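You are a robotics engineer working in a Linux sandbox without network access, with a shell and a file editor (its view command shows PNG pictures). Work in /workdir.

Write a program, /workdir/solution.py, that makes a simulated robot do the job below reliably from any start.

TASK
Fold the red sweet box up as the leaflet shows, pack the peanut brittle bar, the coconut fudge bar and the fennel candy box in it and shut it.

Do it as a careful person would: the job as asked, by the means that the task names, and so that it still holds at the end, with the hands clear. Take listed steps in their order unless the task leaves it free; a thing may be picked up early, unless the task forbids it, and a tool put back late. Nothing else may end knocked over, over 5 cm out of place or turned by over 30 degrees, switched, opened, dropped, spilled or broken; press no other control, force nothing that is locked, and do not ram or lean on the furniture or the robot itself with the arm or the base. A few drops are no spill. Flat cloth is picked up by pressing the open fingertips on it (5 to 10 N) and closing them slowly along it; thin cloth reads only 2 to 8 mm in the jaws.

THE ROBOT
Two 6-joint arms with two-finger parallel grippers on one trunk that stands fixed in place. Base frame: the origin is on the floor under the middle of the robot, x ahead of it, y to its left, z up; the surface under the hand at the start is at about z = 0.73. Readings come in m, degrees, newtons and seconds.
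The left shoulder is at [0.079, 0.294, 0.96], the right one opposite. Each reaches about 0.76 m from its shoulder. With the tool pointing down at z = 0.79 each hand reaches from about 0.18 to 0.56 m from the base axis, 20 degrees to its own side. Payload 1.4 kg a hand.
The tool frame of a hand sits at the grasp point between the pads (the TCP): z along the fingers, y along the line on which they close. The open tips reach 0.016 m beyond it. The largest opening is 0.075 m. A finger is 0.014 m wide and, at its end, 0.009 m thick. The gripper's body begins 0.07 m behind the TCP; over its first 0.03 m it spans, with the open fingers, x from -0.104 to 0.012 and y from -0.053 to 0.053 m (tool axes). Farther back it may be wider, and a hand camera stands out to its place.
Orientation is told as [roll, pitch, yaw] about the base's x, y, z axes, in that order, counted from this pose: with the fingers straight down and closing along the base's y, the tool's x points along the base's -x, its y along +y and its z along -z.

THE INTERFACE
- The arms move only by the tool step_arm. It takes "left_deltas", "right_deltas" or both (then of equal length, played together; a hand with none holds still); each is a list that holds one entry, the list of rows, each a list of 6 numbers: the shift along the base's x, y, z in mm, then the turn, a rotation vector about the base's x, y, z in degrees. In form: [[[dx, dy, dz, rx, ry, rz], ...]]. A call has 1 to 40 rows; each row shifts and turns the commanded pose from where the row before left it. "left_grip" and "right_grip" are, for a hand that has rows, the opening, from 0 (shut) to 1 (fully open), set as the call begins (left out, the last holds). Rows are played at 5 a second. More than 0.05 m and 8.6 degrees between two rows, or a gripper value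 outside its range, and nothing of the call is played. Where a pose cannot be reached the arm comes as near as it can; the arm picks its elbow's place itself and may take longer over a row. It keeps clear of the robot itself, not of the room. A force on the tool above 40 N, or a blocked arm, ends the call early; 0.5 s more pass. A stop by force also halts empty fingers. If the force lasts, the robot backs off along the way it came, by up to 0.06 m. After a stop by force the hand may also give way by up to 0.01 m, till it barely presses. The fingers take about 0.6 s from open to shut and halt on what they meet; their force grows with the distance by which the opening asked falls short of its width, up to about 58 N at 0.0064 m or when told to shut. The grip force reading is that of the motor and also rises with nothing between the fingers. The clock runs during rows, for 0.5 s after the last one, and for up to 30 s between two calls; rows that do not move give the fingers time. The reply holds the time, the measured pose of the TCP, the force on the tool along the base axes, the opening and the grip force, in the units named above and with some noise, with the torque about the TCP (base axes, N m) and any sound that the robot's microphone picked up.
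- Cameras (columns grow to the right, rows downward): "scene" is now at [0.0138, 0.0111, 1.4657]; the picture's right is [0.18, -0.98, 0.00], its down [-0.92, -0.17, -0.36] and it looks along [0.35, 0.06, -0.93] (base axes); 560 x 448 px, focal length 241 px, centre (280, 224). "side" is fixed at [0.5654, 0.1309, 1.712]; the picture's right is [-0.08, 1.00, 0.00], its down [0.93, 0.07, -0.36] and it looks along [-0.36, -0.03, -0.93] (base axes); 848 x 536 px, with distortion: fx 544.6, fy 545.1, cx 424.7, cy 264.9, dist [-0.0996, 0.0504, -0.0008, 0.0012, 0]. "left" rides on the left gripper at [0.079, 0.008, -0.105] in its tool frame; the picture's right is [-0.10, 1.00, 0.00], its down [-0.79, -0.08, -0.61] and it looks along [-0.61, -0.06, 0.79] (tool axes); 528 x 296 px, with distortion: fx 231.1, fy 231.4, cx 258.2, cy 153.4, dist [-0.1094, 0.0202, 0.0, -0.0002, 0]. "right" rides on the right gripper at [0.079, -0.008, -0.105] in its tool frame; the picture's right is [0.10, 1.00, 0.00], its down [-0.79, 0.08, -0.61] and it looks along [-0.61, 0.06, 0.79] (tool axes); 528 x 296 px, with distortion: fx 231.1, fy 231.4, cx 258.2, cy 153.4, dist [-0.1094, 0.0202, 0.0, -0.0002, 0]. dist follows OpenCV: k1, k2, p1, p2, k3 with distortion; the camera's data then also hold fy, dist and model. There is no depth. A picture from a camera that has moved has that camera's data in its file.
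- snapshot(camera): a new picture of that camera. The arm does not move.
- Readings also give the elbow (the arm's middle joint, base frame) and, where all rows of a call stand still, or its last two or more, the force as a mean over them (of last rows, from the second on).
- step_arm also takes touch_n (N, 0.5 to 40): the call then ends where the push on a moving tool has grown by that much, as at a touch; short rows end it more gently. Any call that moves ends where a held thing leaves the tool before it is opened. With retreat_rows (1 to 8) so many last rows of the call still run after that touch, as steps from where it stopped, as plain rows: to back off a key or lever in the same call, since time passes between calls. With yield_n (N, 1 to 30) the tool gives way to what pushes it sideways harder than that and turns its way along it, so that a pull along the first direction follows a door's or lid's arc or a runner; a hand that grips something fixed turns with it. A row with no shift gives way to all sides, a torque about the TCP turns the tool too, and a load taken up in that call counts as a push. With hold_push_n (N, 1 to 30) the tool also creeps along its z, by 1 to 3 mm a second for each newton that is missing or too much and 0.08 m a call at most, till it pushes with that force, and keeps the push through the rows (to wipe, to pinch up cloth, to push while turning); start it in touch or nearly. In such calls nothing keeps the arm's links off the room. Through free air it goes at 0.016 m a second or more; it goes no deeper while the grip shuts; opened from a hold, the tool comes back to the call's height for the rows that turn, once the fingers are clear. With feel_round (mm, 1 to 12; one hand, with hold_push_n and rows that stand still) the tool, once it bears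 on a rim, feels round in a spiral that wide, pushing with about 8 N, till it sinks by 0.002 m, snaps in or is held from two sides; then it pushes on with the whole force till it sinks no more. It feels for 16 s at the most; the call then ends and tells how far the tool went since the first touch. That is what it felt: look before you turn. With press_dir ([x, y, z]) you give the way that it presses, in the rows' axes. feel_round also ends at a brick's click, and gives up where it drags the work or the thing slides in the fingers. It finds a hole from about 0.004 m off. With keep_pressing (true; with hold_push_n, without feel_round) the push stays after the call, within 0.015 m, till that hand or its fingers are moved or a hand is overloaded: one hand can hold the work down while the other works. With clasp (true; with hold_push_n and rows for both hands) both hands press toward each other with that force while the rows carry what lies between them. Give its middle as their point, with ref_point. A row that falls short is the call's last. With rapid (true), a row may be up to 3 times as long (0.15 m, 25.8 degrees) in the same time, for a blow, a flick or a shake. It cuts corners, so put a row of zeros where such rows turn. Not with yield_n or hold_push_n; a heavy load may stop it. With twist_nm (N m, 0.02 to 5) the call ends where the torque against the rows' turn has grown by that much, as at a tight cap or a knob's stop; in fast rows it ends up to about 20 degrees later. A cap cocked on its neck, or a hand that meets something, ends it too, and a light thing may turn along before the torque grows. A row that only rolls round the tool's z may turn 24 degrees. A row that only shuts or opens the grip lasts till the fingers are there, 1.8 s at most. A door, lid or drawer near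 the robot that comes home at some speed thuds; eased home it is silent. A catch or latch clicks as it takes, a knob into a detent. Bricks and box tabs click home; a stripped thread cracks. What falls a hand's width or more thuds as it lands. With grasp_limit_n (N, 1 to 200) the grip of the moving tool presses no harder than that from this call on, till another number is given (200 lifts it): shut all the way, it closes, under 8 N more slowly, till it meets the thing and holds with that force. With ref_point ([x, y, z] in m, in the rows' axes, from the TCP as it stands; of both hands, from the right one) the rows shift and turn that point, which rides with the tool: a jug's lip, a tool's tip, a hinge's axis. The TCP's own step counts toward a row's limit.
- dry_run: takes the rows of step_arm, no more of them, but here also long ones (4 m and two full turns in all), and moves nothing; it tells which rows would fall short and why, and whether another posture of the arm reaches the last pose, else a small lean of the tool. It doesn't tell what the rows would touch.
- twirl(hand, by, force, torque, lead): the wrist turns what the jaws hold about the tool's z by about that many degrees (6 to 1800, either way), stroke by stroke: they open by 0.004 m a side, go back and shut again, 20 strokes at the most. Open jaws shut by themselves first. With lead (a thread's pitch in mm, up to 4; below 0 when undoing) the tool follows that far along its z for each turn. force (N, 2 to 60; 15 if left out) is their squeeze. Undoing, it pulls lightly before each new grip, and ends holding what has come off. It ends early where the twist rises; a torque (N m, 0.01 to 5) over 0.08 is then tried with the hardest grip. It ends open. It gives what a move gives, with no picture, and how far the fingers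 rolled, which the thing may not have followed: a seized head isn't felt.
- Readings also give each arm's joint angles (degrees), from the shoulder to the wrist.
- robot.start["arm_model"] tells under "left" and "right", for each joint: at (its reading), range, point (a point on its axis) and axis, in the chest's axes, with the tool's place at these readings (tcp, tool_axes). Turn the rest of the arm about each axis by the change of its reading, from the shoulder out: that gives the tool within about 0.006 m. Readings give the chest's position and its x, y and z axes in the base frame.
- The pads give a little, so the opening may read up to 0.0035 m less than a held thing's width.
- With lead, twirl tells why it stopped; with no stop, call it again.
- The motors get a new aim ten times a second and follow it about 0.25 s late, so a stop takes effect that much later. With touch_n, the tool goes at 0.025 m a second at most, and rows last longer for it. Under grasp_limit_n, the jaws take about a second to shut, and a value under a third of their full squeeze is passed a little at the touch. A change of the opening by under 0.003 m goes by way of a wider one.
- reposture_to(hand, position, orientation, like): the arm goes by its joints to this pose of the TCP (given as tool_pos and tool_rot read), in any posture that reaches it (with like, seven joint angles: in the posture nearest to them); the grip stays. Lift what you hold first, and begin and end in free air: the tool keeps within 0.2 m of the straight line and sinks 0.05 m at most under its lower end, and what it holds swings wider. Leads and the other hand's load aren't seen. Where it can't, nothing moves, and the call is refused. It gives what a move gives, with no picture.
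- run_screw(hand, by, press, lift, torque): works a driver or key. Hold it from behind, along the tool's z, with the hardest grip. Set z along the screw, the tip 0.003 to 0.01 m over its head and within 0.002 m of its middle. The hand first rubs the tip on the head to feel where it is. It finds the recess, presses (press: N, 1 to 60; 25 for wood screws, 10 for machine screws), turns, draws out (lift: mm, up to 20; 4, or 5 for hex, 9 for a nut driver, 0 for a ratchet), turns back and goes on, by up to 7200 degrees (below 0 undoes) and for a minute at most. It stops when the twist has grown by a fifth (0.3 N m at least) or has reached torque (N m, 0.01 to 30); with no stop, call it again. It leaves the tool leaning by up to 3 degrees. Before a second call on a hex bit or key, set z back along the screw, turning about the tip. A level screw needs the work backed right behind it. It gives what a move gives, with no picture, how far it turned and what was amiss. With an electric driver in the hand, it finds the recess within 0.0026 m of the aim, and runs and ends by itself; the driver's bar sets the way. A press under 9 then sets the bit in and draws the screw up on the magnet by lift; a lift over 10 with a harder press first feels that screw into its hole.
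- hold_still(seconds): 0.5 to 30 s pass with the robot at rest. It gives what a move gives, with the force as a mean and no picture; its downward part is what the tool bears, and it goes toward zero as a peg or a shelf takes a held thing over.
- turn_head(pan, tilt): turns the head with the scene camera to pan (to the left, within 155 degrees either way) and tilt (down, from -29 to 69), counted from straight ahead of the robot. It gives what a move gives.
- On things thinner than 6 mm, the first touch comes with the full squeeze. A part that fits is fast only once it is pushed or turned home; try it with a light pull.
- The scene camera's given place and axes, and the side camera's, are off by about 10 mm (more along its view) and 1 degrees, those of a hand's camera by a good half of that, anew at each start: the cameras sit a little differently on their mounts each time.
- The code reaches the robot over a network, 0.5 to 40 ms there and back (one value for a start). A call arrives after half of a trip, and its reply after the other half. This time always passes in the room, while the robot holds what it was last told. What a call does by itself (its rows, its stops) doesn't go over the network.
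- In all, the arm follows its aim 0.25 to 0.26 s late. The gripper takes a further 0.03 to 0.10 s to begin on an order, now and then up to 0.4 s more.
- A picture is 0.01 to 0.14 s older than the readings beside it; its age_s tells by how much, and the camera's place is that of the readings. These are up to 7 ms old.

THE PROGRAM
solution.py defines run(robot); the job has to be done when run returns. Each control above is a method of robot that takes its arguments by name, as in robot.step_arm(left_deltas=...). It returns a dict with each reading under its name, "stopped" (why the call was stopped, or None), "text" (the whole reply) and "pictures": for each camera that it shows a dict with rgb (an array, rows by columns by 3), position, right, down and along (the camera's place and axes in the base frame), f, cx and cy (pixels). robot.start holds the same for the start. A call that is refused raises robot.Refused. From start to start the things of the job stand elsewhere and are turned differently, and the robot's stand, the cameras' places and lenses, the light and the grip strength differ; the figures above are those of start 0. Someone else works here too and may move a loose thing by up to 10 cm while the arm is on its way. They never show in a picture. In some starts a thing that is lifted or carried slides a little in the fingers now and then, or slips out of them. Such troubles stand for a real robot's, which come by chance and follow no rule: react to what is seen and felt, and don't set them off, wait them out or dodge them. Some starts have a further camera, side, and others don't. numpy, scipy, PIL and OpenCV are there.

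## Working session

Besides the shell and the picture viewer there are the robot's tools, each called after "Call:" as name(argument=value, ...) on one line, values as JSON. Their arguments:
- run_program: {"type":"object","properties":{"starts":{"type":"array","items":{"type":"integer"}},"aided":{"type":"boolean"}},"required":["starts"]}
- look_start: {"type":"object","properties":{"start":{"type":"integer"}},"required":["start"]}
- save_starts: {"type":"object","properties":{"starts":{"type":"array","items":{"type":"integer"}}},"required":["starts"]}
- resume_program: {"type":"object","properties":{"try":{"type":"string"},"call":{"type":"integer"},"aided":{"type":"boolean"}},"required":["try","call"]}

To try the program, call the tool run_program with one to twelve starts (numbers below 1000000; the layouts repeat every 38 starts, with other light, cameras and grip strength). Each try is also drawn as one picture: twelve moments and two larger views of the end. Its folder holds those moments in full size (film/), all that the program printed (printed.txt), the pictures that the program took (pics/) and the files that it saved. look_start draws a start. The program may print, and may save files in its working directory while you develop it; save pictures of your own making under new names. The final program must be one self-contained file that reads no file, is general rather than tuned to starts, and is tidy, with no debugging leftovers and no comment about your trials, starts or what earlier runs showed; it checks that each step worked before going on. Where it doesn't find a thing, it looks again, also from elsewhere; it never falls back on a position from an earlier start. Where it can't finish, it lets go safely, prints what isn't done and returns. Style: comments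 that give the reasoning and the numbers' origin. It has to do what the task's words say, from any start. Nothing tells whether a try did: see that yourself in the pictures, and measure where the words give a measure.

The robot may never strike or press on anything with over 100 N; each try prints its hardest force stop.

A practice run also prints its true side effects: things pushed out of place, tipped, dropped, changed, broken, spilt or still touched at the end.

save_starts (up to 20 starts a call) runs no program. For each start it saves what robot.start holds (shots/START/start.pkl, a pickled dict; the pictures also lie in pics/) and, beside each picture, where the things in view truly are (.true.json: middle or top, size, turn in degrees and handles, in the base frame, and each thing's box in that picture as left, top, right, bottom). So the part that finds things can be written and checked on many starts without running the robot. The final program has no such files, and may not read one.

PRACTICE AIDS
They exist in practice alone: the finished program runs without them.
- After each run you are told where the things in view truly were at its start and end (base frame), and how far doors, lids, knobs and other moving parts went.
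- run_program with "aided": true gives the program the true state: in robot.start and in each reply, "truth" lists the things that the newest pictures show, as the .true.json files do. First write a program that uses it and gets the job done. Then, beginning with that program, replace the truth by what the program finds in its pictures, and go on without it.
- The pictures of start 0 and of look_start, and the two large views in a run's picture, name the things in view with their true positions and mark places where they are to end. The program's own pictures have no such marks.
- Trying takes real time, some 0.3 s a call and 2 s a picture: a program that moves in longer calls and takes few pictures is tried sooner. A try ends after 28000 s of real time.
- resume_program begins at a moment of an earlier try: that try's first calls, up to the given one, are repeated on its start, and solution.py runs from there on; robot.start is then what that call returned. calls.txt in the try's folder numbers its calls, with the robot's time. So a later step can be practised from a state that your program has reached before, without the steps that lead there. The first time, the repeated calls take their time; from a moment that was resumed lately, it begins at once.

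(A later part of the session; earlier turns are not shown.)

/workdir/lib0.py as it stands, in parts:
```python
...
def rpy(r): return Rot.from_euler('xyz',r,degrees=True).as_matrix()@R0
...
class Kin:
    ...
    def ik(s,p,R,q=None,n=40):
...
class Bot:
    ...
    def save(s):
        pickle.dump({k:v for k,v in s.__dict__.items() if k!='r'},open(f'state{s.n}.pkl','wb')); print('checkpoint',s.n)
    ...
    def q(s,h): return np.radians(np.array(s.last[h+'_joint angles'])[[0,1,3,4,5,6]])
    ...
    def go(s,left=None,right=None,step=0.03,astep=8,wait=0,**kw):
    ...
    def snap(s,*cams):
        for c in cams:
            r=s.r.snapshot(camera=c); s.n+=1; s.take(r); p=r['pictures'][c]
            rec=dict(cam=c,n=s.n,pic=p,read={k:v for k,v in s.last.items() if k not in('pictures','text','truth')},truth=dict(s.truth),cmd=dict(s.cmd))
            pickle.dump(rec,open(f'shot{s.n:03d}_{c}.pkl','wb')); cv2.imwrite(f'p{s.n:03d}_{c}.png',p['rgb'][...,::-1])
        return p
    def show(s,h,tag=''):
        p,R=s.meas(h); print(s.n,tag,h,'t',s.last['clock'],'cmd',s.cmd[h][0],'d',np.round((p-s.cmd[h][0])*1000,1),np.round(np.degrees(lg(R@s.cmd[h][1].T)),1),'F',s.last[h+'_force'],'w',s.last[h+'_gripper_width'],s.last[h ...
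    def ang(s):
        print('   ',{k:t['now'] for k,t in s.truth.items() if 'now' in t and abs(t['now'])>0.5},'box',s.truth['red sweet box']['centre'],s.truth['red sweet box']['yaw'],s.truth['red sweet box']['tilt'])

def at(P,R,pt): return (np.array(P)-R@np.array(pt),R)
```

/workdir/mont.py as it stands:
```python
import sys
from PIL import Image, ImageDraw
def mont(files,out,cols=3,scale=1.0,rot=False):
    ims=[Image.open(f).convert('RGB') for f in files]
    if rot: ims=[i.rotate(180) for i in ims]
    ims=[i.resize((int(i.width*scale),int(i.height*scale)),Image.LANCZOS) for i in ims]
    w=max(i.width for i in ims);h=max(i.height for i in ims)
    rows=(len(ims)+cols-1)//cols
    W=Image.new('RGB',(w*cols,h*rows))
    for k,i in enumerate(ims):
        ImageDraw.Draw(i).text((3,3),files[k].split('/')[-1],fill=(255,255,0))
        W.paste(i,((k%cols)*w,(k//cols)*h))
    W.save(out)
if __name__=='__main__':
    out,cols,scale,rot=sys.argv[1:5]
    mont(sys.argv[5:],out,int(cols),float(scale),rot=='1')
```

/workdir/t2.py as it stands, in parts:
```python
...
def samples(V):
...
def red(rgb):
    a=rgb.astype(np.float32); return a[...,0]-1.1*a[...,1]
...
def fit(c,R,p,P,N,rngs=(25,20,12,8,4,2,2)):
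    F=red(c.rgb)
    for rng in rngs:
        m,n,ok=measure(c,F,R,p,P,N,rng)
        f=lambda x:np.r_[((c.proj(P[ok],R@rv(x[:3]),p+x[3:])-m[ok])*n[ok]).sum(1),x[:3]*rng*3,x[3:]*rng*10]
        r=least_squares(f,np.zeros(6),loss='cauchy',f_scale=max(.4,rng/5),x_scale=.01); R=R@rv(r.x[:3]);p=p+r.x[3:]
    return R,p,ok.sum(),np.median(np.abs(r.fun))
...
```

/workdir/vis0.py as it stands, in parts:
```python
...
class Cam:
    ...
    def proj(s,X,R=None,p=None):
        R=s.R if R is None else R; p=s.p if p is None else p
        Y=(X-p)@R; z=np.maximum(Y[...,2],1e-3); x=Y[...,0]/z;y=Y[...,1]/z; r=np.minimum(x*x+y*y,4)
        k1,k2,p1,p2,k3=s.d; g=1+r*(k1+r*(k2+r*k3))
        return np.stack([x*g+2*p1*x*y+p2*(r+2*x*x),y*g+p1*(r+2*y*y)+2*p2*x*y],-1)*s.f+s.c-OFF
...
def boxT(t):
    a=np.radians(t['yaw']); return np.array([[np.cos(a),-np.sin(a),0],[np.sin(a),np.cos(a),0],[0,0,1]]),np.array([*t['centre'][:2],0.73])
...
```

Call:
run_program(starts=[6], aided=true)

```text
start 6: the program ran to its end; ended at 11 s after 14 calls; force stops 0; side effects: sweet box is still touched; picture: runs/007_start6/film.png
truly, at the start (base frame, m): red sweet box middle [0.402, -0.125, 0.731], turned -92.0 degrees; peanut brittle bar middle [0.309, 0.16, 0.738], turned -101.0 degrees; red sweet box inside top [0.406, -0.125, 0.733], turned -92.0 degrees; coconut fudge bar middle [0.414, 0.204, 0.738], turned -159.0 degrees; fennel candy box middle [0.538, 0.208, 0.739], turned 126.0 degrees; red sweet box front wall middle [0.311, -0.121, 0.731], turned to 0.0 degrees (shut 90.0, open 0.0); red sweet box left inner wall middle [0.41, 0.072, 0.731], turned to 0.0 degrees (shut 90.0, open 0.0); red sweet box right front ear middle [0.308, -0.237, 0.731], turned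 to -0.0 degrees (shut 90.0, open 0.0); red sweet box left wall top middle [0.408, 0.037, 0.731], turned to 0.0 degrees (shut 90.0, open 0.0); red sweet box left front ear middle [0.316, -0.005, 0.731], turned to -0.0 degrees (shut 90.0, open 0.0); red sweet box left outer wall middle [0.407, 0.001, 0.731], turned to -0.0 degrees (shut 90.0, open 0.0); red sweet box right outer wall middle [0.398, -0.251, 0.731], turned to -0.0 degrees (shut 90.0, open 0.0); red sweet box right wall top middle [0.396, -0.286, 0.731], turned to 0.0 degrees (shut 90.0, open 0.0); red sweet box back wall middle [0.494, -0.128, 0.731], turned to -0.0 degrees (shut 90.0, open 0.0); red sweet box right inner wall middle [0.395, -0.322, 0.731], turned to 0.0 degrees (shut 90.0, open 0.0); red sweet box right back ear middle [0.488, -0.244, 0.731], turned to 0.0 degrees (shut 90.0, open 0.0)
truly, at the end (base frame, m): red sweet box middle [0.402, -0.125, 0.731], turned -92.0 degrees; peanut brittle bar middle [0.309, 0.16, 0.738], turned -101.0 degrees; red sweet box inside top [0.406, -0.125, 0.733], turned -92.0 degrees; coconut fudge bar middle [0.414, 0.204, 0.738], turned -159.0 degrees; fennel candy box middle [0.538, 0.208, 0.739], turned 126.0 degrees; red sweet box left inner wall middle [0.41, 0.072, 0.732], turned to -0.0 degrees (shut 90.0, open 0.0); red sweet box left wall top middle [0.408, 0.037, 0.732], turned to -0.0 degrees (shut 90.0, open 0.0); red sweet box left outer wall middle [0.407, 0.001, 0.732], turned to -0.0 degrees (shut 90.0, open 0.0); red sweet box front wall middle [0.311, -0.121, 0.732], turned to 0.0 degrees (shut 90.0, open 0.0); red sweet box right outer wall middle [0.398, -0.251, 0.732], turned to 0.0 degrees (shut 90.0, open 0.0); red sweet box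 back wall middle [0.494, -0.128, 0.731], turned to 0.0 degrees (shut 90.0, open 0.0); red sweet box right front ear middle [0.308, -0.238, 0.732], turned to 0.0 degrees (shut 90.0, open 0.0); red sweet box left back ear middle [0.497, -0.012, 0.732], turned to -0.0 degrees (shut 90.0, open 0.0); red sweet box left front ear middle [0.316, -0.005, 0.732], turned to -0.0 degrees (shut 90.0, open 0.0); red sweet box right wall top middle [0.396, -0.286, 0.732], turned to -0.0 degrees (shut 90.0, open 0.0); red sweet box right back ear middle [0.488, -0.244, 0.732], turned to 0.0 degrees (shut 90.0, open 0.0)
truly, parts that move: red sweet box front wall turns from 90 (shut) to 0 (open) degrees: 0 at the start, 0 to 0 on the way, 0 at the end; red sweet box left inner wall turns from 90 (shut) to 0 (open) degrees: 0 at the start, 0 to 0 on the way, -0 at the end; red sweet box right front ear turns from 90 (shut) to 0 (open) degrees: -0 at the start, -0 to -0 on the way, 0 at the end; red sweet box left wall top turns from 90 (shut) to 0 (open) degrees: 0 at the start, 0 to 0 on the way, -0 at the end; red sweet box left front ear turns from 90 (shut) to 0 (open) degrees: -0 at the start, -0 to -0 on the way, -0 at the end; red sweet box left outer wall turns from 90 (shut) to 0 (open) degrees: -0 at the start, -0 to -0 on the way, -0 at the end; red sweet box right outer wall turns from 90 (shut) to 0 (open) degrees: -0 at the start, -0 to -0 on the way, 0 at the end; red sweet box right wall top turns from 90 (shut) to 0 (open) degrees: 0 at the start, 0 to 0 on the way, -0 at the end
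1  left t 3.2 cmd [0.408  0.086  0.7452] d [ 3.  -1.1  7.6] [ 0.2 -0.8  0. ] F [0.1, 0.1, 1.5] w 0.0753 0.0
1  right t 3.2 cmd [ 0.39  -0.16   0.715] d [ 2.6  3.6 32.6] [-0.1 -0.3  0.1] F [-4.7, -1.3, 16.5] w 0.0746 0.0
checkpoint 2
3  left t 4.4 cmd [0.408  0.058  0.7472] d [1.8 2.1 3.8] [ 0.  -0.6  0.1] F [-1.3, 0.8, 0.6] w 0.0753 0.1
    {} box [0.402, -0.125, 0.731] -92.0 0
4  left t 5.5 cmd [0.408  0.0575 0.7576] d [-2.   4.4 -4.3] [0.6 0.3 0.1] F [0.2, 0.8, -0.3] w 0.0753 0.2
    {} box [0.402, -0.125, 0.731] -92.0 0
5  left t 6.5 cmd [0.408  0.0559 0.7657] d [-4.7  5.5 -9.1] [0.9 0.9 0.1] F [0.0, 1.0, -1.2] w 0.0753 0.0
    {} box [0.402, -0.125, 0.731] -92.0 0
6  left t 7.4 cmd [0.408  0.0534 0.7736] d [-3.2  5.5 -8.8] [0.8 0.8 0.1] F [-0.2, 1.8, -1.3] w 0.0753 0.0
    {} box [0.402, -0.125, 0.731] -92.0 0
9  left t 8.5 cmd [0.408  0.0498 0.781 ] d [-3.8  4.9 -9.7] [0.8 0.8 0.1] F [1.0, -0.3, -2.1] w 0.0753 0.1
    {} box [0.402, -0.125, 0.731] -92.0 0
10  left t 9.4 cmd [0.408  0.0454 0.7878] d [-4.1  5.2 -9. ] [0.9 0.9 0.1] F [0.0, 0.4, -2.1] w 0.0753 0.1
    {} box [0.402, -0.125, 0.731] -92.0 0
11  left t 10.4 cmd [0.408  0.0402 0.7938] d [-2.8  4.8 -8.6] [0.7 0.7 0.1] F [-0.2, 1.2, -1.1] w 0.0753 0.1
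    {} box [0.402, -0.125, 0.731] -92.0 0
12  left t 11.3 cmd [0.408  0.0342 0.7989] d [-0.9  4.1 -4.7] [0.5 0.4 0.1] F [-1.9, 2.8, 0.2] w 0.0753 0.1
    {} box [0.402, -0.125, 0.731] -92.0 0
checkpoint 14
20.68994164466858
```

```bash
cd /workdir; python3 - <<'E'
s=open('lib0.py').read()
s=s.replace("'F',s.last[h+'_force'],","'dq',np.round(np.degrees(s.q(h)-s.kin[h].ik(*s.cmd[h],s.q(h))[0]),1),'F',s.last[h+'_force'],")
open('lib0.py','w').write(s)
E
cat > solution.py <<'E'
import sys; sys.path.insert(0,'/workdir')
from lib0 import *
def run(robot):
    b=Bot(robot,'/workdir/runs/007_start6/state2.pkl'); t=time.time()
    RR=rpy([0,0,0]); RL=rpy([-5,0,0]); tip=(0,0.0375,0.016)
    b.go(left=at((0.408,0.122,0.716),RL,tip),step=.01); b.show('left'); b.ang()
    b.go(left=at((0.408,0.090,0.718),RL,tip),step=.01); b.show('left'); b.ang()
    for i in range(0,8):
        a=np.radians(8*i); b.go(left=at((0.408,0.040+0.050*np.cos(a),0.736+0.055*np.sin(a)),RL,tip),step=.005); b.show('left'); b.ang()
        if i in (0,3,7): b.snap('left')
    b.snap('side');b.save()
    print(time.time()-t)
E
```

```text
(no output)
```

Call:
resume_program(try="runs/007_start6", call=2, aided=true)

```text
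start 6: the program ran to its end; ended at 14 s after 14 calls; force stops 0; side effects: sweet box is still touched; picture: runs/008_start6/film.png
truly, at the start (base frame, m): red sweet box middle [0.402, -0.125, 0.731], turned -92.0 degrees; peanut brittle bar middle [0.309, 0.16, 0.738], turned -101.0 degrees; red sweet box inside top [0.406, -0.125, 0.733], turned -92.0 degrees; coconut fudge bar middle [0.414, 0.204, 0.738], turned -159.0 degrees; fennel candy box middle [0.538, 0.208, 0.739], turned 126.0 degrees; red sweet box front wall middle [0.311, -0.121, 0.731], turned to 0.0 degrees (shut 90.0, open 0.0); red sweet box left inner wall middle [0.41, 0.072, 0.731], turned to 0.0 degrees (shut 90.0, open 0.0); red sweet box right front ear middle [0.308, -0.237, 0.731], turned to -0.0 degrees (shut 90.0, open 0.0); red sweet box left wall top middle [0.408, 0.037, 0.731], turned to 0.0 degrees (shut 90.0, open 0.0); red sweet box left front ear middle [0.316, -0.005, 0.731], turned to -0.0 degrees (shut 90.0, open 0.0); red sweet box left outer wall middle [0.407, 0.001, 0.731], turned to -0.0 degrees (shut 90.0, open 0.0); red sweet box right outer wall middle [0.398, -0.251, 0.731], turned to -0.0 degrees (shut 90.0, open 0.0); red sweet box right wall top middle [0.396, -0.286, 0.731], turned to 0.0 degrees (shut 90.0, open 0.0); red sweet box back wall middle [0.494, -0.128, 0.731], turned to -0.0 degrees (shut 90.0, open 0.0); red sweet box right inner wall middle [0.395, -0.322, 0.731], turned to 0.0 degrees (shut 90.0, open 0.0); red sweet box right back ear middle [0.488, -0.244, 0.731], turned to 0.0 degrees (shut 90.0, open 0.0)
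truly, at the end (base frame, m): red sweet box middle [0.402, -0.125, 0.731], turned -92.0 degrees; peanut brittle bar middle [0.309, 0.16, 0.738], turned -101.0 degrees; red sweet box inside top [0.406, -0.125, 0.733], turned -92.0 degrees; coconut fudge bar middle [0.414, 0.204, 0.738], turned -159.0 degrees; fennel candy box middle [0.538, 0.208, 0.739], turned 126.0 degrees; red sweet box left inner wall middle [0.41, 0.072, 0.732], turned to 0.2 degrees (shut 90.0, open 0.0); red sweet box left wall top middle [0.408, 0.037, 0.732], turned to -0.2 degrees (shut 90.0, open 0.0); red sweet box left outer wall middle [0.407, 0.001, 0.732], turned to 0.0 degrees (shut 90.0, open 0.0); red sweet box front wall middle [0.311, -0.121, 0.732], turned to 0.0 degrees (shut 90.0, open 0.0); red sweet box right outer wall middle [0.398, -0.251, 0.731], turned to 0.0 degrees (shut 90.0, open 0.0); red sweet box back wall middle [0.494, -0.128, 0.731], turned to 0.0 degrees (shut 90.0, open 0.0); red sweet box right front ear middle [0.308, -0.238, 0.732], turned to 0.0 degrees (shut 90.0, open 0.0); red sweet box left back ear middle [0.497, -0.012, 0.732], turned to -0.0 degrees (shut 90.0, open 0.0); red sweet box left front ear middle [0.316, -0.005, 0.732], turned to -0.0 degrees (shut 90.0, open 0.0); red sweet box right wall top middle [0.396, -0.286, 0.732], turned to -0.0 degrees (shut 90.0, open 0.0); red sweet box right back ear middle [0.488, -0.244, 0.732], turned to 0.0 degrees (shut 90.0, open 0.0)
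truly, parts that move: red sweet box front wall turns from 90 (shut) to 0 (open) degrees: 0 at the start, 0 to 0 on the way, 0 at the end; red sweet box left inner wall turns from 90 (shut) to 0 (open) degrees: 0 at the start, 0 to 0.2 on the way, 0.2 at the end; red sweet box right front ear turns from 90 (shut) to 0 (open) degrees: -0 at the start, -0 to -0 on the way, 0 at the end; red sweet box left wall top turns from 90 (shut) to 0 (open) degrees: 0 at the start, -0.2 to 0 on the way, -0.2 at the end; red sweet box left front ear turns from 90 (shut) to 0 (open) degrees: -0 at the start, -0 to -0 on the way, -0 at the end; red sweet box left outer wall turns from 90 (shut) to 0 (open) degrees: -0 at the start, -0 to -0 on the way, 0 at the end; red sweet box right outer wall turns from 90 (shut) to 0 (open) degrees: -0 at the start, -0 to -0 on the way, 0 at the end; red sweet box right wall top turns from 90 (shut) to 0 (open) degrees: 0 at the start, 0 to 0 on the way, -0 at the end
3  left t 4.2 cmd [0.408  0.086  0.7352] d [ 3.2 -0.3 11.4] [ 0.2 -0.7  0.1] dq [ 0.  -1.4 -0.4  1.3  0.6  0. ] F [-1.3, 0.0, 5.2] w 0.0752 0.1
    {} box [0.402, -0.125, 0.731] -92.0 0
4  left t 5.5 cmd [0.408  0.054  0.7372] d [ 2.6 10.6 10.4] [ 1.3 -0.4  0.3] dq [-0.9 -1.8  0.7  1.5  1.3 -0.6] F [-3.2, 4.7, 4.3] w 0.0752 0.2
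    {} box [0.402, -0.125, 0.731] -92.0 0
5  left t 6.9 cmd [0.408  0.054  0.7552] d [-2.2  5.  -4.5] [ 0.8  0.3 -0. ] dq [-0.2  0.2  0.8 -0.3  0.6 -0.2] F [-0.2, 0.5, -1.3] w 0.0753 0.1
    {} box [0.402, -0.125, 0.731] -92.0 0
7  left t 7.9 cmd [0.408  0.0536 0.7629] d [-3.   5.4 -8.2] [ 1.1  0.8 -0. ] dq [-0.2  0.9  0.5 -0.1  0.5 -0.2] F [-2.2, 1.1, -1.3] w 0.0753 0.1
    {} box [0.402, -0.125, 0.731] -92.0 0
8  left t 8.8 cmd [0.408  0.0521 0.7704] d [-3.2  6.2 -8.8] [1.1 0.8 0.1] dq [-0.3  0.9  0.7 -0.3  0.5 -0.3] F [-2.0, 1.3, -1.4] w 0.0753 0.1
    {} box [0.402, -0.125, 0.731] -92.0 0
9  left t 9.8 cmd [0.408  0.0497 0.7776] d [-3.   6.6 -9.5] [1.1 0.8 0.1] dq [-0.3  0.9  0.9 -0.5  0.5 -0.3] F [0.7, 0.7, -1.8] w 0.0753 0.0
    {} box [0.402, -0.125, 0.731] -92.0 0
11  left t 10.8 cmd [0.408  0.0464 0.7844] d [-2.6  5.6 -9.7] [ 1.   0.8 -0. ] dq [-0.3  0.9  0.8 -0.4  0.5 -0.3] F [-0.8, 0.7, -1.6] w 0.0753 0.0
    {} box [0.402, -0.125, 0.731] -92.0 0
12  left t 11.8 cmd [0.408  0.0423 0.7906] d [-3.4  5.9 -9.9] [ 1.1  0.8 -0. ] dq [-0.2  0.8  0.9 -0.4  0.4 -0.2] F [-2.7, 2.5, -0.2] w 0.0753 0.0
    {} box [0.402, -0.125, 0.731] -92.0 0
13  left t 12.7 cmd [0.408  0.0375 0.7961] d [-2.9  5.6 -8.6] [1.  0.7 0.1] dq [-0.2  0.6  1.  -0.4  0.4 -0.2] F [-1.9, 1.9, -3.0] w 0.0753 0.0
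    {} box [0.402, -0.125, 0.731] -92.0 0
14  left t 13.7 cmd [0.408  0.032  0.8008] d [-1.   5.4 -5.7] [ 0.7  0.4 -0. ] dq [-0.4  0.4  0.8 -0.3  0.4 -0.4] F [-1.7, 2.1, -1.7] w 0.0753 0.1
    {} box [0.402, -0.125, 0.731] -92.0 0
checkpoint 16
19.784712076187134
```

```bash
cd /workdir; python3 mont.py v/a.png 2 1.6 1 runs/007_start6/p002_left.png runs/008_start6/p*_left.png; cat > t5.py <<'E'
from t2 import *
import sys
P,N,I=samples(V)
for f in sys.argv[1:]:
    s=pickle.load(open(f,'rb')); c=Cam(s['pic']); Rb,pb=boxT(s['truth']['red sweet box']); r=s['read']; h=s['cam']
    Rt=rpy(r[h+'_tool_rot']);pt=np.array(r[h+'_tool_pos'])
    R,p,n,e=fit(c,Rb.T@c.R,Rb.T@(c.p-pb),P,N)
    Rtb=R@c.R.T@Rt; ptb=p+R@c.R.T@(pt-c.p); w=r[h+'_gripper_width']/2
    print(f[-13:-4],n,round(e,2),'tips',[np.round(1000*(ptb+Rtb@(0,y,.016)),1) for y in (w,-w)],'err',np.round((Rb@ptb+pb-pt)*1000,1),np.round(np.degrees(lg(Rb@Rtb@Rt.T)),1))
E
python3 t5.py runs/007_start6/shot002_left.pkl runs/008_start6/shot*_left.pkl runs/005_start6/shot012_left.pkl
```

```text
t002_left 78 0.14 tips [array([-262.2,  -14.9,   16.9]), array([-187.1,   -9.9,   19.8])] err [-12.4  15.7  11.5] [2.5 5.2 1.5]
t006_left 67 0.13 tips [array([-237.7,  -17.9,   14.4]), array([-162.6,  -12.8,   16.1])] err [-10.7  17.   10.5] [2.8 5.  1.7]
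t010_left 84 0.13 tips [array([-235.5,  -18.5,   31.2]), array([-160.4,  -13.3,   32.5])] err [-10.4  17.4   9.6] [2.8 5.  1.6]
t015_left 140 0.21 tips [array([-217.4,  -15.2,   58.1]), array([-142.3,  -10.2,   59.8])] err [-9.9 18.2  9.8] [2.9 4.9 1.6]
t012_left 140 0.22 tips [array([-154.1,   -3.1,   13.6]), array([-93.7, -47.8,  13.1])] err [-8.6 40.3 11. ] [3.9 3.6 2. ]
```

View /workdir/v/a.png

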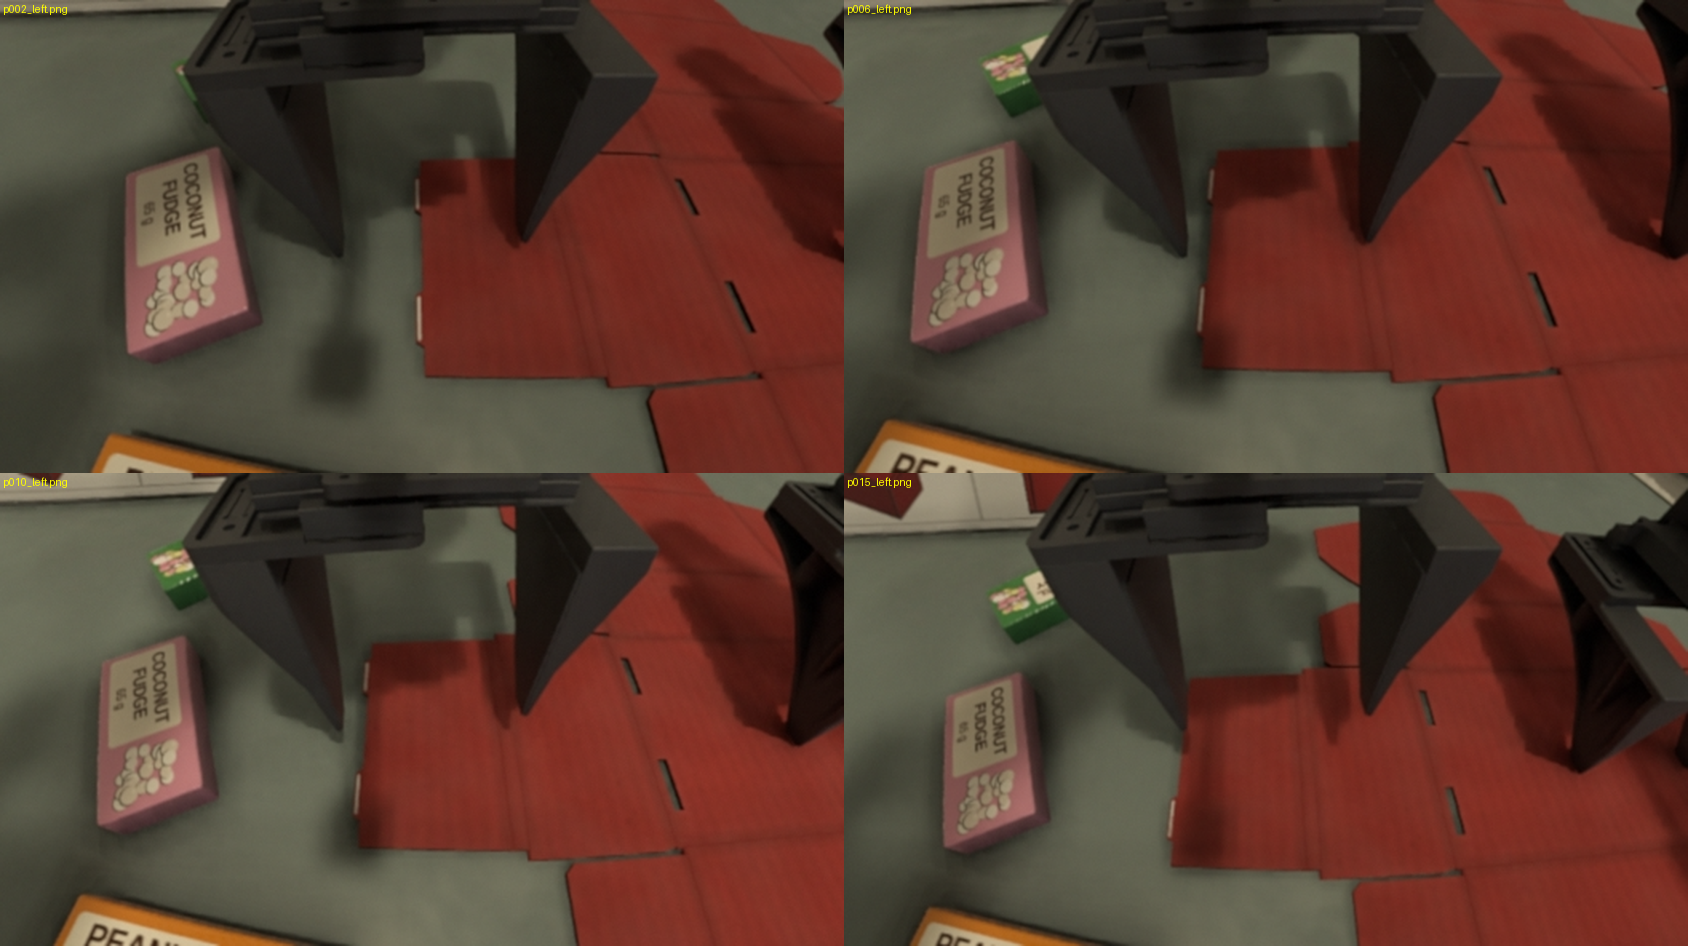

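```bash
cd /workdir; cat > t6.py <<'E'
from t2 import *
def contour(c,u0):
    F=red(c.rgb); F=cv2.resize(F,None,fx=8,fy=8,interpolation=cv2.INTER_CUBIC)
    x,y=int(u0[0]*8),int(u0[1]*8); sub=F[y-80:y+400,x-320:x+320]
    bg=np.median(sub[:60]); fg=np.percentile(sub,10); m=(sub<(bg+fg)/2).astype(np.uint8)
    cs=max(cv2.findContours(m,cv2.RETR_EXTERNAL,cv2.CHAIN_APPROX_NONE)[0],key=cv2.contourArea)
    a=cv2.approxPolyDP(cs,2.5,True)[:,0]; return (a+(x-320,y-80)+.5)/8-.5
for f,us in (('runs/004_start6/shot025_right.pkl',[(190,130),(315,140)]),('runs/004_start6/shot005_right.pkl',[(190,130),(315,140)]),('runs/004_start6/shot023_right.pkl',[(190,130),(315,140)])):
    s=pickle.load(open(f,'rb')); c=Cam(s['pic']); print(c.f,c.c,c.d,s['read']['right_gripper_width'])
    for u in us: print(np.round(contour(c,u),1).tolist())
for s in range(0,38,4):
    d=pickle.load(open(f'shots/{s}/start.pkl','rb'))
    for h in ('left','right'):
        c=Cam(d['pictures'][h]); R=rpy(d[h+'_tool_rot']);p=np.array(d[h+'_tool_pos']); print(s,h,c.rgb.shape,c.f,c.c,c.d[:2],np.round(R.T@(c.p-p)*1000,1),np.round(R.T@c.R[:,2],3),np.round(R.T@c.R[:,0],3),d[h+'_gripper_width'])
E
python3 t6.py; python3 mont.py v/a.png 4 1 1 shots/{1,2,3,4,5,7,8,9}/pics/000_{left,right}.png
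```

```text
[231.1 231.4] [258.2 153.4] [-0.1094  0.0202  0.     -0.0002  0.    ] 0.0747
[[187.9, 121.3], [185.9, 121.2], [184.6, 122.1], [184.1, 121.4], [183.9, 119.6], [180.9, 119.6], [180.1, 120.2], [179.6, 119.6], [149.6, 119.6], [149.6, 133.8], [149.9, 133.4], [150.6, 133.7], [150.2, 134.6], [149.6, 134.3], [149.6, 169.6], [151.2, 168.1], [153.7, 166.9], [154.4, 165.6], [154.4, 164.8], [153.4, 164.1], [153.7, 163.4], [157.1, 163.8], [162.8, 158.6], [164.1, 156.4], [165.8, 155.9], [168.6, 152.8], [169.8, 149.9], [169.8, 148.6], [170.9, 148.8], [171.8, 147.9], [171.8, 146.9], [172.8, 146.8], [174.9, 144.7], [174.9, 144.1], [176.9, 141.9], [176.9, 141.2], [178.8, 139.6], [179.2, 138.1], [182.6, 134.8], [183.8, 131.2], [181.8, 129.2], [182.7, 128.1], [181.8, 127.2], [181.6, 126.1], [183.8, 125.2], [185.7, 125.1], [185.7, 126.7], [187.1, 127.9], [186.7, 125.9], [185.8, 125.2], [185.4, 122.8], [185.8, 122.4], [187.9, 122.6]]
[[312.9, 140.2], [311.2, 143.1], [308.3, 153.1], [307.7, 189.4], [354.4, 189.4], [354.1, 188.4], [348.9, 182.7], [334.9, 168.7], [317.7, 142.2], [315.4, 140.1]]
[231.1 231.4] [258.2 153.4] [-0.1094  0.0202  0.     -0.0002  0.    ] 0.0747
[[149.6, 122.3], [149.6, 179.4], [188.1, 179.4], [189.8, 166.2], [191.1, 163.3], [190.6, 158.3], [192.2, 145.1], [191.6, 132.7], [190.8, 130.8], [189.1, 129.9], [187.2, 130.3], [168.7, 154.6], [167.2, 156.1], [165.3, 156.3], [154.4, 150.7], [153.1, 149.6], [152.4, 148.3], [149.7, 127.8], [150.1, 125.4], [151.4, 123.1]]
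[[354.4, 134.7], [352.1, 134.8], [349.4, 136.8], [340.8, 136.6], [339.9, 137.1], [340.7, 141.2], [339.8, 145.2], [335.1, 160.8], [332.7, 162.6], [330.9, 162.4], [329.2, 160.7], [316.8, 141.2], [314.9, 140.1], [313.2, 140.2], [312.3, 141.1], [309.1, 152.1], [308.4, 156.6], [308.2, 166.8], [306.9, 168.1], [301.3, 168.2], [298.9, 169.6], [299.4, 170.6], [304.9, 173.1], [308.1, 175.8], [308.3, 189.4], [354.4, 189.4]]
[231.1 231.4] [258.2 153.4] [-0.1094  0.0202  0.     -0.0002  0.    ] 0.0747
[[223.7, 179.4], [213.7, 175.1], [209.2, 172.3], [208.7, 171.1], [207.7, 157.2], [207.8, 151.1], [209.2, 147.2], [207.4, 146.2], [201.1, 145.9], [197.3, 145.1], [194.9, 142.6], [193.3, 141.8], [192.1, 139.9], [191.7, 131.9], [190.6, 130.2], [189.1, 129.7], [187.4, 130.2], [179.9, 140.2], [177.8, 141.6], [149.6, 138.9], [149.6, 179.4]]
[[312.4, 140.2], [311.3, 141.9], [308.2, 152.1], [307.4, 183.9], [307.7, 189.4], [354.4, 189.4], [354.4, 188.2], [340.9, 174.7], [333.9, 167.1], [325.8, 153.7], [316.7, 140.4], [314.8, 139.6]]
0 left (296, 528, 3) [231.1 231.4] [258.2 153.4] [-0.1094  0.0202] [  78.     8.5 -104.4] [-0.61 -0.06  0.79] [-0.097  0.995  0.001] 0.0751
0 right (296, 528, 3) [231.1 231.4] [258.2 153.4] [-0.1094  0.0202] [  79.5   -8.4 -104.9] [-0.61   0.058  0.791] [0.098 0.995 0.002] 0.0752
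4 left (296, 528, 3) [231.1 231.4] [258.2 153.4] [-0.1094  0.0202] [  78.6    6.5 -104.5] [-0.61  -0.059  0.791] [-0.096  0.995 -0.   ] 0.0749
4 right (296, 528, 3) [231.1 231.4] [258.2 153.4] [-0.1094  0.0202] [  79.5   -7.4 -105. ] [-0.609  0.059  0.791] [0.097 0.995 0.001] 0.0751
8 left (296, 528, 3) [231.1 231.4] [258.2 153.4] [-0.1094  0.0202] [  80.7    8.5 -104.2] [-0.61 -0.06  0.79] [-0.097  0.995  0.   ] 0.0749
8 right (296, 528, 3) [231.1 231.4] [258.2 153.4] [-0.1094  0.0202] [  78.4   -7.3 -104.9] [-0.609  0.06   0.791] [0.098 0.995 0.   ] 0.0748
12 left (296, 528, 3) [231.1 231.4] [258.2 153.4] [-0.1094  0.0202] [  80.4    8.4 -104.1] [-0.609 -0.061  0.791] [-0.098  0.995  0.001] 0.0748
12 right (296, 528, 3) [231.1 231.4] [258.2 153.4] [-0.1094  0.0202] [  78.8   -7.8 -105.1] [-0.609  0.058  0.791] [0.097 0.995 0.001] 0.0749
16 left (296, 528, 3) [231.1 231.4] [258.2 153.4] [-0.1094  0.0202] [  77.7    7.7 -104.6] [-0.609 -0.06   0.791] [-0.097  0.995  0.   ] 0.0751
16 right (296, 528, 3) [231.1 231.4] [258.2 153.4] [-0.1094  0.0202] [  78.9   -8.4 -104.1] [-0.61  0.06  0.79] [0.099 0.995 0.   ] 0.0752
20 left (296, 528, 3) [231.1 231.4] [258.2 153.4] [-0.1094  0.0202] [  78.6    9.4 -104.1] [-0.609 -0.059  0.791] [-0.095  0.996  0.001] 0.075
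20 right (296, 528, 3) [231.1 231.4] [258.2 153.4] [-0.1094  0.0202] [  79.1   -8.1 -104.8] [-0.61   0.061  0.79 ] [ 0.099  0.995 -0.001] 0.075
24 left (296, 528, 3) [231.1 231.4] [258.2 153.4] [-0.1094  0.0202] [  80.5    7.7 -104.5] [-0.609 -0.059  0.791] [-0.097  0.995  0.   ] 0.0748
24 right (296, 528, 3) [231.1 231.4] [258.2 153.4] [-0.1094  0.0202] [  79.    -7.4 -104.9] [-0.609  0.06   0.791] [ 0.098  0.995 -0.   ] 0.0749
28 left (296, 528, 3) [231.1 231.4] [258.2 153.4] [-0.1094  0.0202] [  80.2    6.2 -104.2] [-0.61 -0.06  0.79] [-0.098  0.995  0.001] 0.0747
28 right (296, 528, 3) [231.1 231.4] [258.2 153.4] [-0.1094  0.0202] [  79.2   -7.3 -104.4] [-0.61   0.058  0.79 ] [0.096 0.995 0.001] 0.0751
32 left (296, 528, 3) [231.1 231.4] [258.2 153.4] [-0.1094  0.0202] [  78.1    9.3 -104.2] [-0.608 -0.062  0.791] [-0.098  0.995  0.003] 0.0749
32 right (296, 528, 3) [231.1 231.4] [258.2 153.4] [-0.1094  0.0202] [  79.4   -8.5 -105. ] [-0.608  0.058  0.792] [0.097 0.995 0.002] 0.0752
36 left (296, 528, 3) [231.1 231.4] [258.2 153.4] [-0.1094  0.0202] [  80.1    6.9 -104.5] [-0.609 -0.058  0.791] [-0.097  0.995 -0.001] 0.0748
36 right (296, 528, 3) [231.1 231.4] [258.2 153.4] [-0.1094  0.0202] [  79.    -7.5 -104.7] [-0.61   0.061  0.79 ] [ 0.098  0.995 -0.001] 0.075
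```

View /workdir/v/a.png

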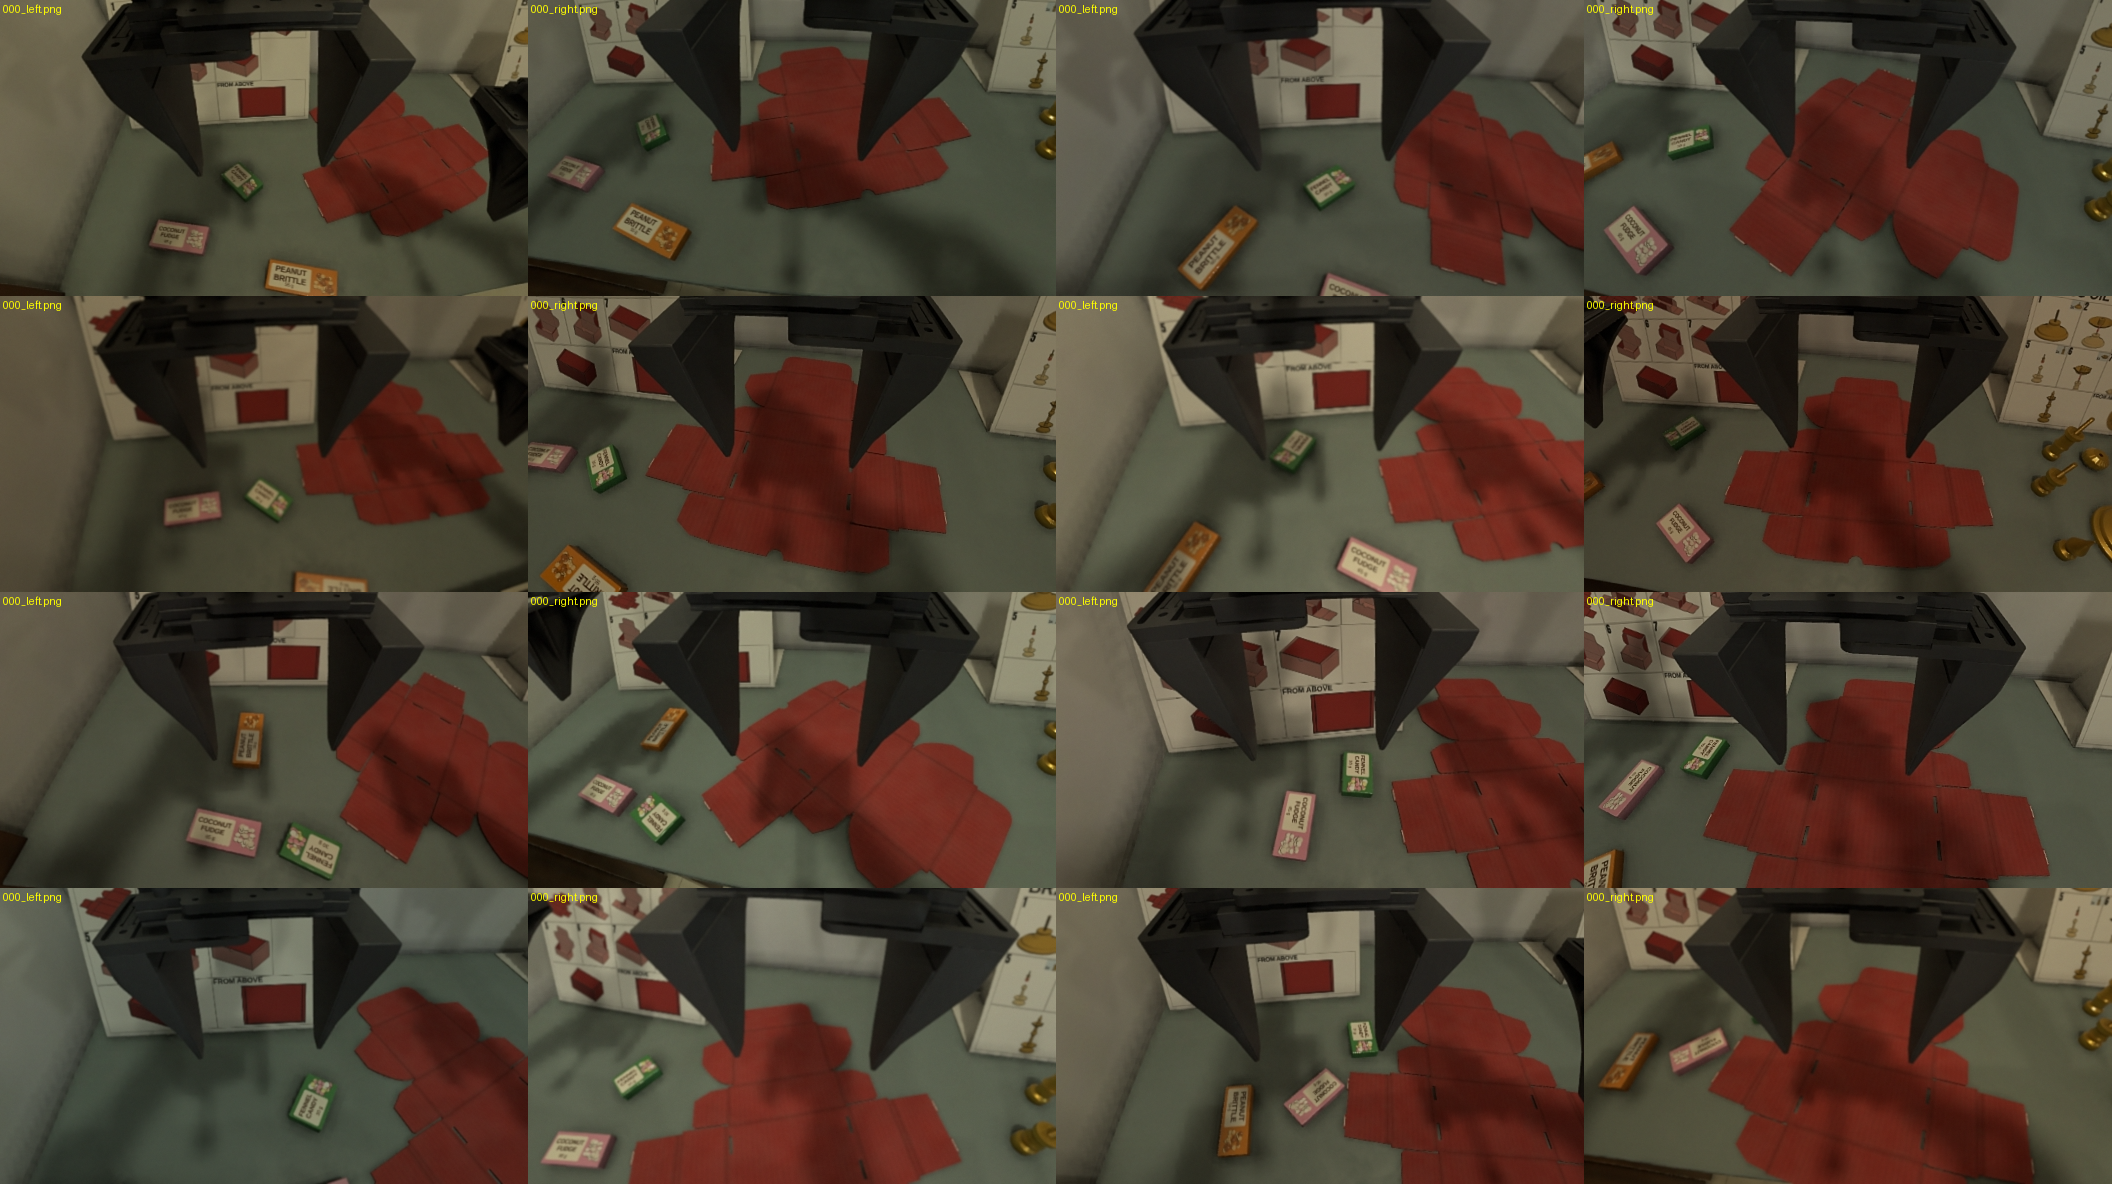

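```bash
cd /workdir; cat > t7.py <<'E'
from t2 import *
def mount0(h):
    s=1 if h=='right' else -1
    a=np.array([-.6095,s*.0595,.7905]); r=np.array([s*.0975,.9952,0]); a/=np.linalg.norm(a); r-=a*(a@r); r/=np.linalg.norm(r)
    return np.c_[r,np.cross(a,r),a],np.array([.079,-s*.008,-.1047])
OUT=np.array([(3,2,16),(4,6,-3),(8,20,-40),(10,28,-66)],float); INN=np.array([(3,0,16),(-4,0,14),(-10,0,0),(-22,0,-18),(-50,0,-42)],float)
def fsamp(OUT,INN,w):
    P=[];T=[]
    for sy in (1,-1):
        for L,sg,ns in ((OUT,1,(8,12,8)),(INN,-1,(3,6,8,10))):
            L=(L/1000+(0,w/2,0))*(1,sy,1)
            for a,b,n in zip(L[:-1],L[1:],ns):
                for t in (np.arange(n)+.5)/n: P.append(a+(b-a)*t);T.append((b-a)/np.linalg.norm(b-a)*sg*sy)
    return np.array(P),np.array(T)
def grad(c):
    a=np.sqrt(c.rgb.astype(np.float32)+4); a=cv2.GaussianBlur(a,(0,0),.8)
    return cv2.Sobel(a,-1,1,0,scale=.125),cv2.Sobel(a,-1,0,1,scale=.125)
def look(G,q,n):
    g=[cv2.remap(x,q[...,0].astype(np.float32),q[...,1].astype(np.float32),cv2.INTER_LINEAR) for x in G]
    d=g[0]*n[:,None,0,None]+g[1]*n[:,None,1,None]
    return np.maximum(d,0).sum(-1)
def norm2(c,R,p,P,T):
    u=c.proj(P,R,p); t=c.proj(P+T*1e-3,R,p)-u; n=np.c_[t[:,1],-t[:,0]]; return u,n/np.linalg.norm(n,axis=1)[:,None]
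def coarse(c,G,R,p,P,T):
    best=(0,p)
    for dz in np.arange(-.018,.0181,.003):
        p1=p+R[:,2]*dz; u,n=norm2(c,R,p1,P,T); Z=((P-p1)@R)[:,2]
        g=np.stack(np.meshgrid(*[np.arange(-.015,.0151,.001)]*2),-1).reshape(-1,2)
        sc=np.sqrt(look(G,u[:,None]-g[None]*c.f/Z[:,None,None],n)).mean(0)
        if sc.max()>best[0]: best=(sc.max(),p1+R[:,:2]@g[sc.argmax()])
    return best[1]
def meas(c,G,R,p,P,T,rng):
    u,n=norm2(c,R,p,P,T); s=np.arange(-rng,rng+.01,.25); g=look(G,u[:,None]+n[:,None]*s[None,:,None],n)
    w=np.maximum(g-.6*g.max(1,keepdims=True),0); k=g.argmax(1)
    w*=np.abs(s[None]-s[k][:,None])<2
    return u+n*((w*s).sum(1)/(w.sum(1)+1e-9))[:,None],n,(g.max(1)>.4)&(k>0)&(k<len(s)-1)
def solve(c,R0,p0,R,p,P,m,n,ok):
    f=lambda x:np.r_[((c.proj(P[ok],R0@rv(x[:3]),p0+x[3:])-m[ok])*n[ok]).sum(1),x[:3]/.01*.7,x[3:]/.006*.3]
    r=least_squares(f,np.r_[lg(R0.T@R),p-p0],loss='cauchy',f_scale=.5,x_scale=.01); return R0@rv(r.x[:3]),p0+r.x[3:],np.median(np.abs(r.fun))
if __name__=='__main__':
    D=[]
    for s in range(38):
        d=pickle.load(open(f'shots/{s}/start.pkl','rb'))
        for h in ('left','right'):
            c=Cam(d['pictures'][h]); D.append(dict(c=c,G=grad(c),h=h,w=.075,R=mount0(h)[0],p=mount0(h)[1]))
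    # start from hand-read pixels of one picture
    s=pickle.load(open('runs/004_start6/shot023_right.pkl','rb')); c=Cam(s['pic']); R,p=mount0('right'); p=p+(0,.004,0)
    ims=[]
    for it,rng in enumerate((8,6,5,4,3,3,2.5,2.5)):
        P,T=fsamp(OUT,INN,.075)
        for d in D:
            if it in (0,2,4): d['p']=coarse(d['c'],d['G'],*mount0(d['h']),P,T); d['R']=mount0(d['h'])[0]
            d['m']=meas(d['c'],d['G'],d['R'],d['p'],P,T,rng); d['R'],d['p'],d['e']=solve(d['c'],*mount0(d['h']),d['R'],d['p'],P,*d['m'])
        dp=np.array([d['p']-mount0(d['h'])[1] for d in D]); mean=np.median(dp,0)*(1,0,1)
        x0=np.r_[OUT.ravel(),INN.ravel()]
        def f(x):
            P,_=fsamp(x[:12].reshape(-1,3),x[12:].reshape(-1,3),.075)
            return np.concatenate([((d['c'].proj(P,d['R'],d['p'])-d['m'][0])*d['m'][1]).sum(1)[d['m'][2]] for d in D]+[(x-x0)*.3])
        x=least_squares(f,x0,loss='soft_l1',f_scale=.5,max_nfev=8).x; OUT=x[:12].reshape(-1,3)-mean*1000;INN=x[12:].reshape(-1,3)-mean*1000
        for d in D: d['p']=d['p']-mean
        print(it,np.median([d['e'] for d in D]),max(d['e'] for d in D),mean*1000,dp.std(0)*1000,np.degrees(np.std([lg(mount0(d['h'])[0].T@d['R']) for d in D],0))); print(np.round(OUT,1).tolist(),np.round(INN,1).tolist())
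    P,T=fsamp(OUT,INN,.075)
    for d in D[10:18]:
        im=cv2.resize(np.clip(d['c'].rgb*1.8,0,255).astype(np.uint8),None,fx=2,fy=2)
        for u in d['c'].proj(P,d['R'],d['p']): cv2.circle(im,tuple(int(v) for v in (u+.5)*2),1,(255,255,0),-1)
        ims.append(im[200:,150:900])
    cv2.imwrite('v/a.png',np.vstack([np.hstack(ims[i:i+2]) for i in range(0,8,2)])[...,::-1])
    print(np.round((D[12]['p']-mount0('left')[1])*1000,1),np.round((D[13]['p']-mount0('right')[1])*1000,1))
E
time python3 t7.py
```

```text
0 0.8368602204147055 1.5102575675082837 [ 9.6528 -0.     -0.3367] [5.6469 3.9258 6.0417] [0.9478 0.9364 0.5299]
[[-4.2, 2.4, 16.3], [-4.9, 8.7, -7.9], [-2.1, 21.4, -41.6], [0.9, 27.9, -65.4]] [[-6.3, 1.2, 15.0], [-14.0, 0.2, 11.8], [-20.5, -0.4, 0.9], [-33.9, 0.6, -16.4], [-59.2, 3.7, -41.8]]
1 0.3138401418021327 0.40263751488069405 [-0.0731 -0.     -0.1375] [5.7414 3.7886 6.11  ] [0.5468 0.3836 0.5004]
[[-3.7, 0.9, 20.6], [-3.1, 8.6, -12.8], [-2.1, 25.8, -50.1], [2.3, 17.0, -42.7]] [[-5.4, 0.4, 12.3], [-13.2, -0.0, 10.5], [-22.2, 0.1, 0.3], [-34.8, 1.0, -14.1], [-57.6, 3.0, -41.1]]
2 0.09953551489161036 0.16342285109495597 [-0.7586 -0.     -0.2343] [5.9309 3.7134 5.5239] [0.4581 0.3216 0.4124]
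[[-2.6, 0.4, 21.4], [-2.1, 8.7, -13.4], [-1.2, 26.6, -51.4], [3.2, 16.8, -34.3]] [[-4.6, 0.2, 12.3], [-13.3, 0.0, 9.9], [-23.7, 0.2, -1.9], [-34.1, 1.0, -13.8], [-57.4, 3.1, -40.8]]
3 0.0901892135835298 0.17721210408440896 [ 0.4778 -0.      0.4794] [6.0373 3.7446 5.4693] [0.4246 0.2665 0.4048]
[[-2.9, 0.5, 20.8], [-2.7, 8.6, -13.4], [-1.3, 30.8, -61.0], [2.8, 17.3, -35.9]] [[-4.8, 0.2, 11.6], [-13.2, -0.1, 10.0], [-25.3, 0.2, -3.6], [-34.7, 1.1, -14.3], [-57.9, 3.1, -41.3]]
4 0.08446670569422395 0.2691160176116073 [-0.461  -0.     -0.5636] [6.0483 3.7286 5.5394] [0.4157 0.3172 0.3981]
[[-3.6, 0.5, 23.9], [-1.8, 8.7, -13.9], [-1.0, 36.8, -70.2], [8.9, -6.0, 9.2]] [[-4.1, 0.1, 12.4], [-13.6, 0.0, 9.8], [-25.1, 0.3, -3.3], [-34.7, 1.1, -14.1], [-57.6, 3.1, -40.8]]
5 0.11733798103486798 0.19033502536940158 [ 1.0933 -0.      1.5001] [6.1521 3.8566 5.398 ] [0.464  0.3874 0.412 ]
[[-4.1, 0.1, 22.3], [-3.2, 8.6, -14.5], [-1.4, 39.3, -78.1], [6.0, -4.3, 8.2]] [[-5.0, 0.1, 10.7], [-14.0, -0.1, 9.1], [-26.3, 0.3, -4.9], [-35.8, 1.2, -15.7], [-58.4, 3.2, -42.3]]
6 0.08017450751077548 0.21941498538784887 [ 0.3762 -0.      0.2131] [6.1517 3.7112 5.4695] [0.4275 0.2732 0.4141]
[[-4.5, 0.1, 22.4], [-3.5, 8.6, -14.7], [-1.7, 40.4, -80.8], [3.5, -2.6, 8.6]] [[-5.5, 0.2, 10.4], [-14.3, -0.1, 9.0], [-26.7, 0.3, -5.0], [-36.3, 1.2, -16.0], [-58.7, 3.2, -42.5]]
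7 0.08363272676094557 0.23264651397795566 [ 0.0166 -0.     -0.1451] [6.2457 3.6867 5.4629] [0.4846 0.2873 0.413 ]
[[-4.5, 0.0, 22.4], [-3.5, 8.6, -14.3], [-1.4, 41.2, -83.1], [3.7, -2.7, 8.5]] [[-5.5, 0.2, 10.6], [-14.3, -0.1, 9.2], [-26.7, 0.3, -4.8], [-36.3, 1.2, -15.8], [-58.6, 3.2, -42.3]]
[13.8  0.6 -3.4] [5.6 0.7 3.1]
real	1m12.271s
user	1m8.394s
sys	0m15.979s
```

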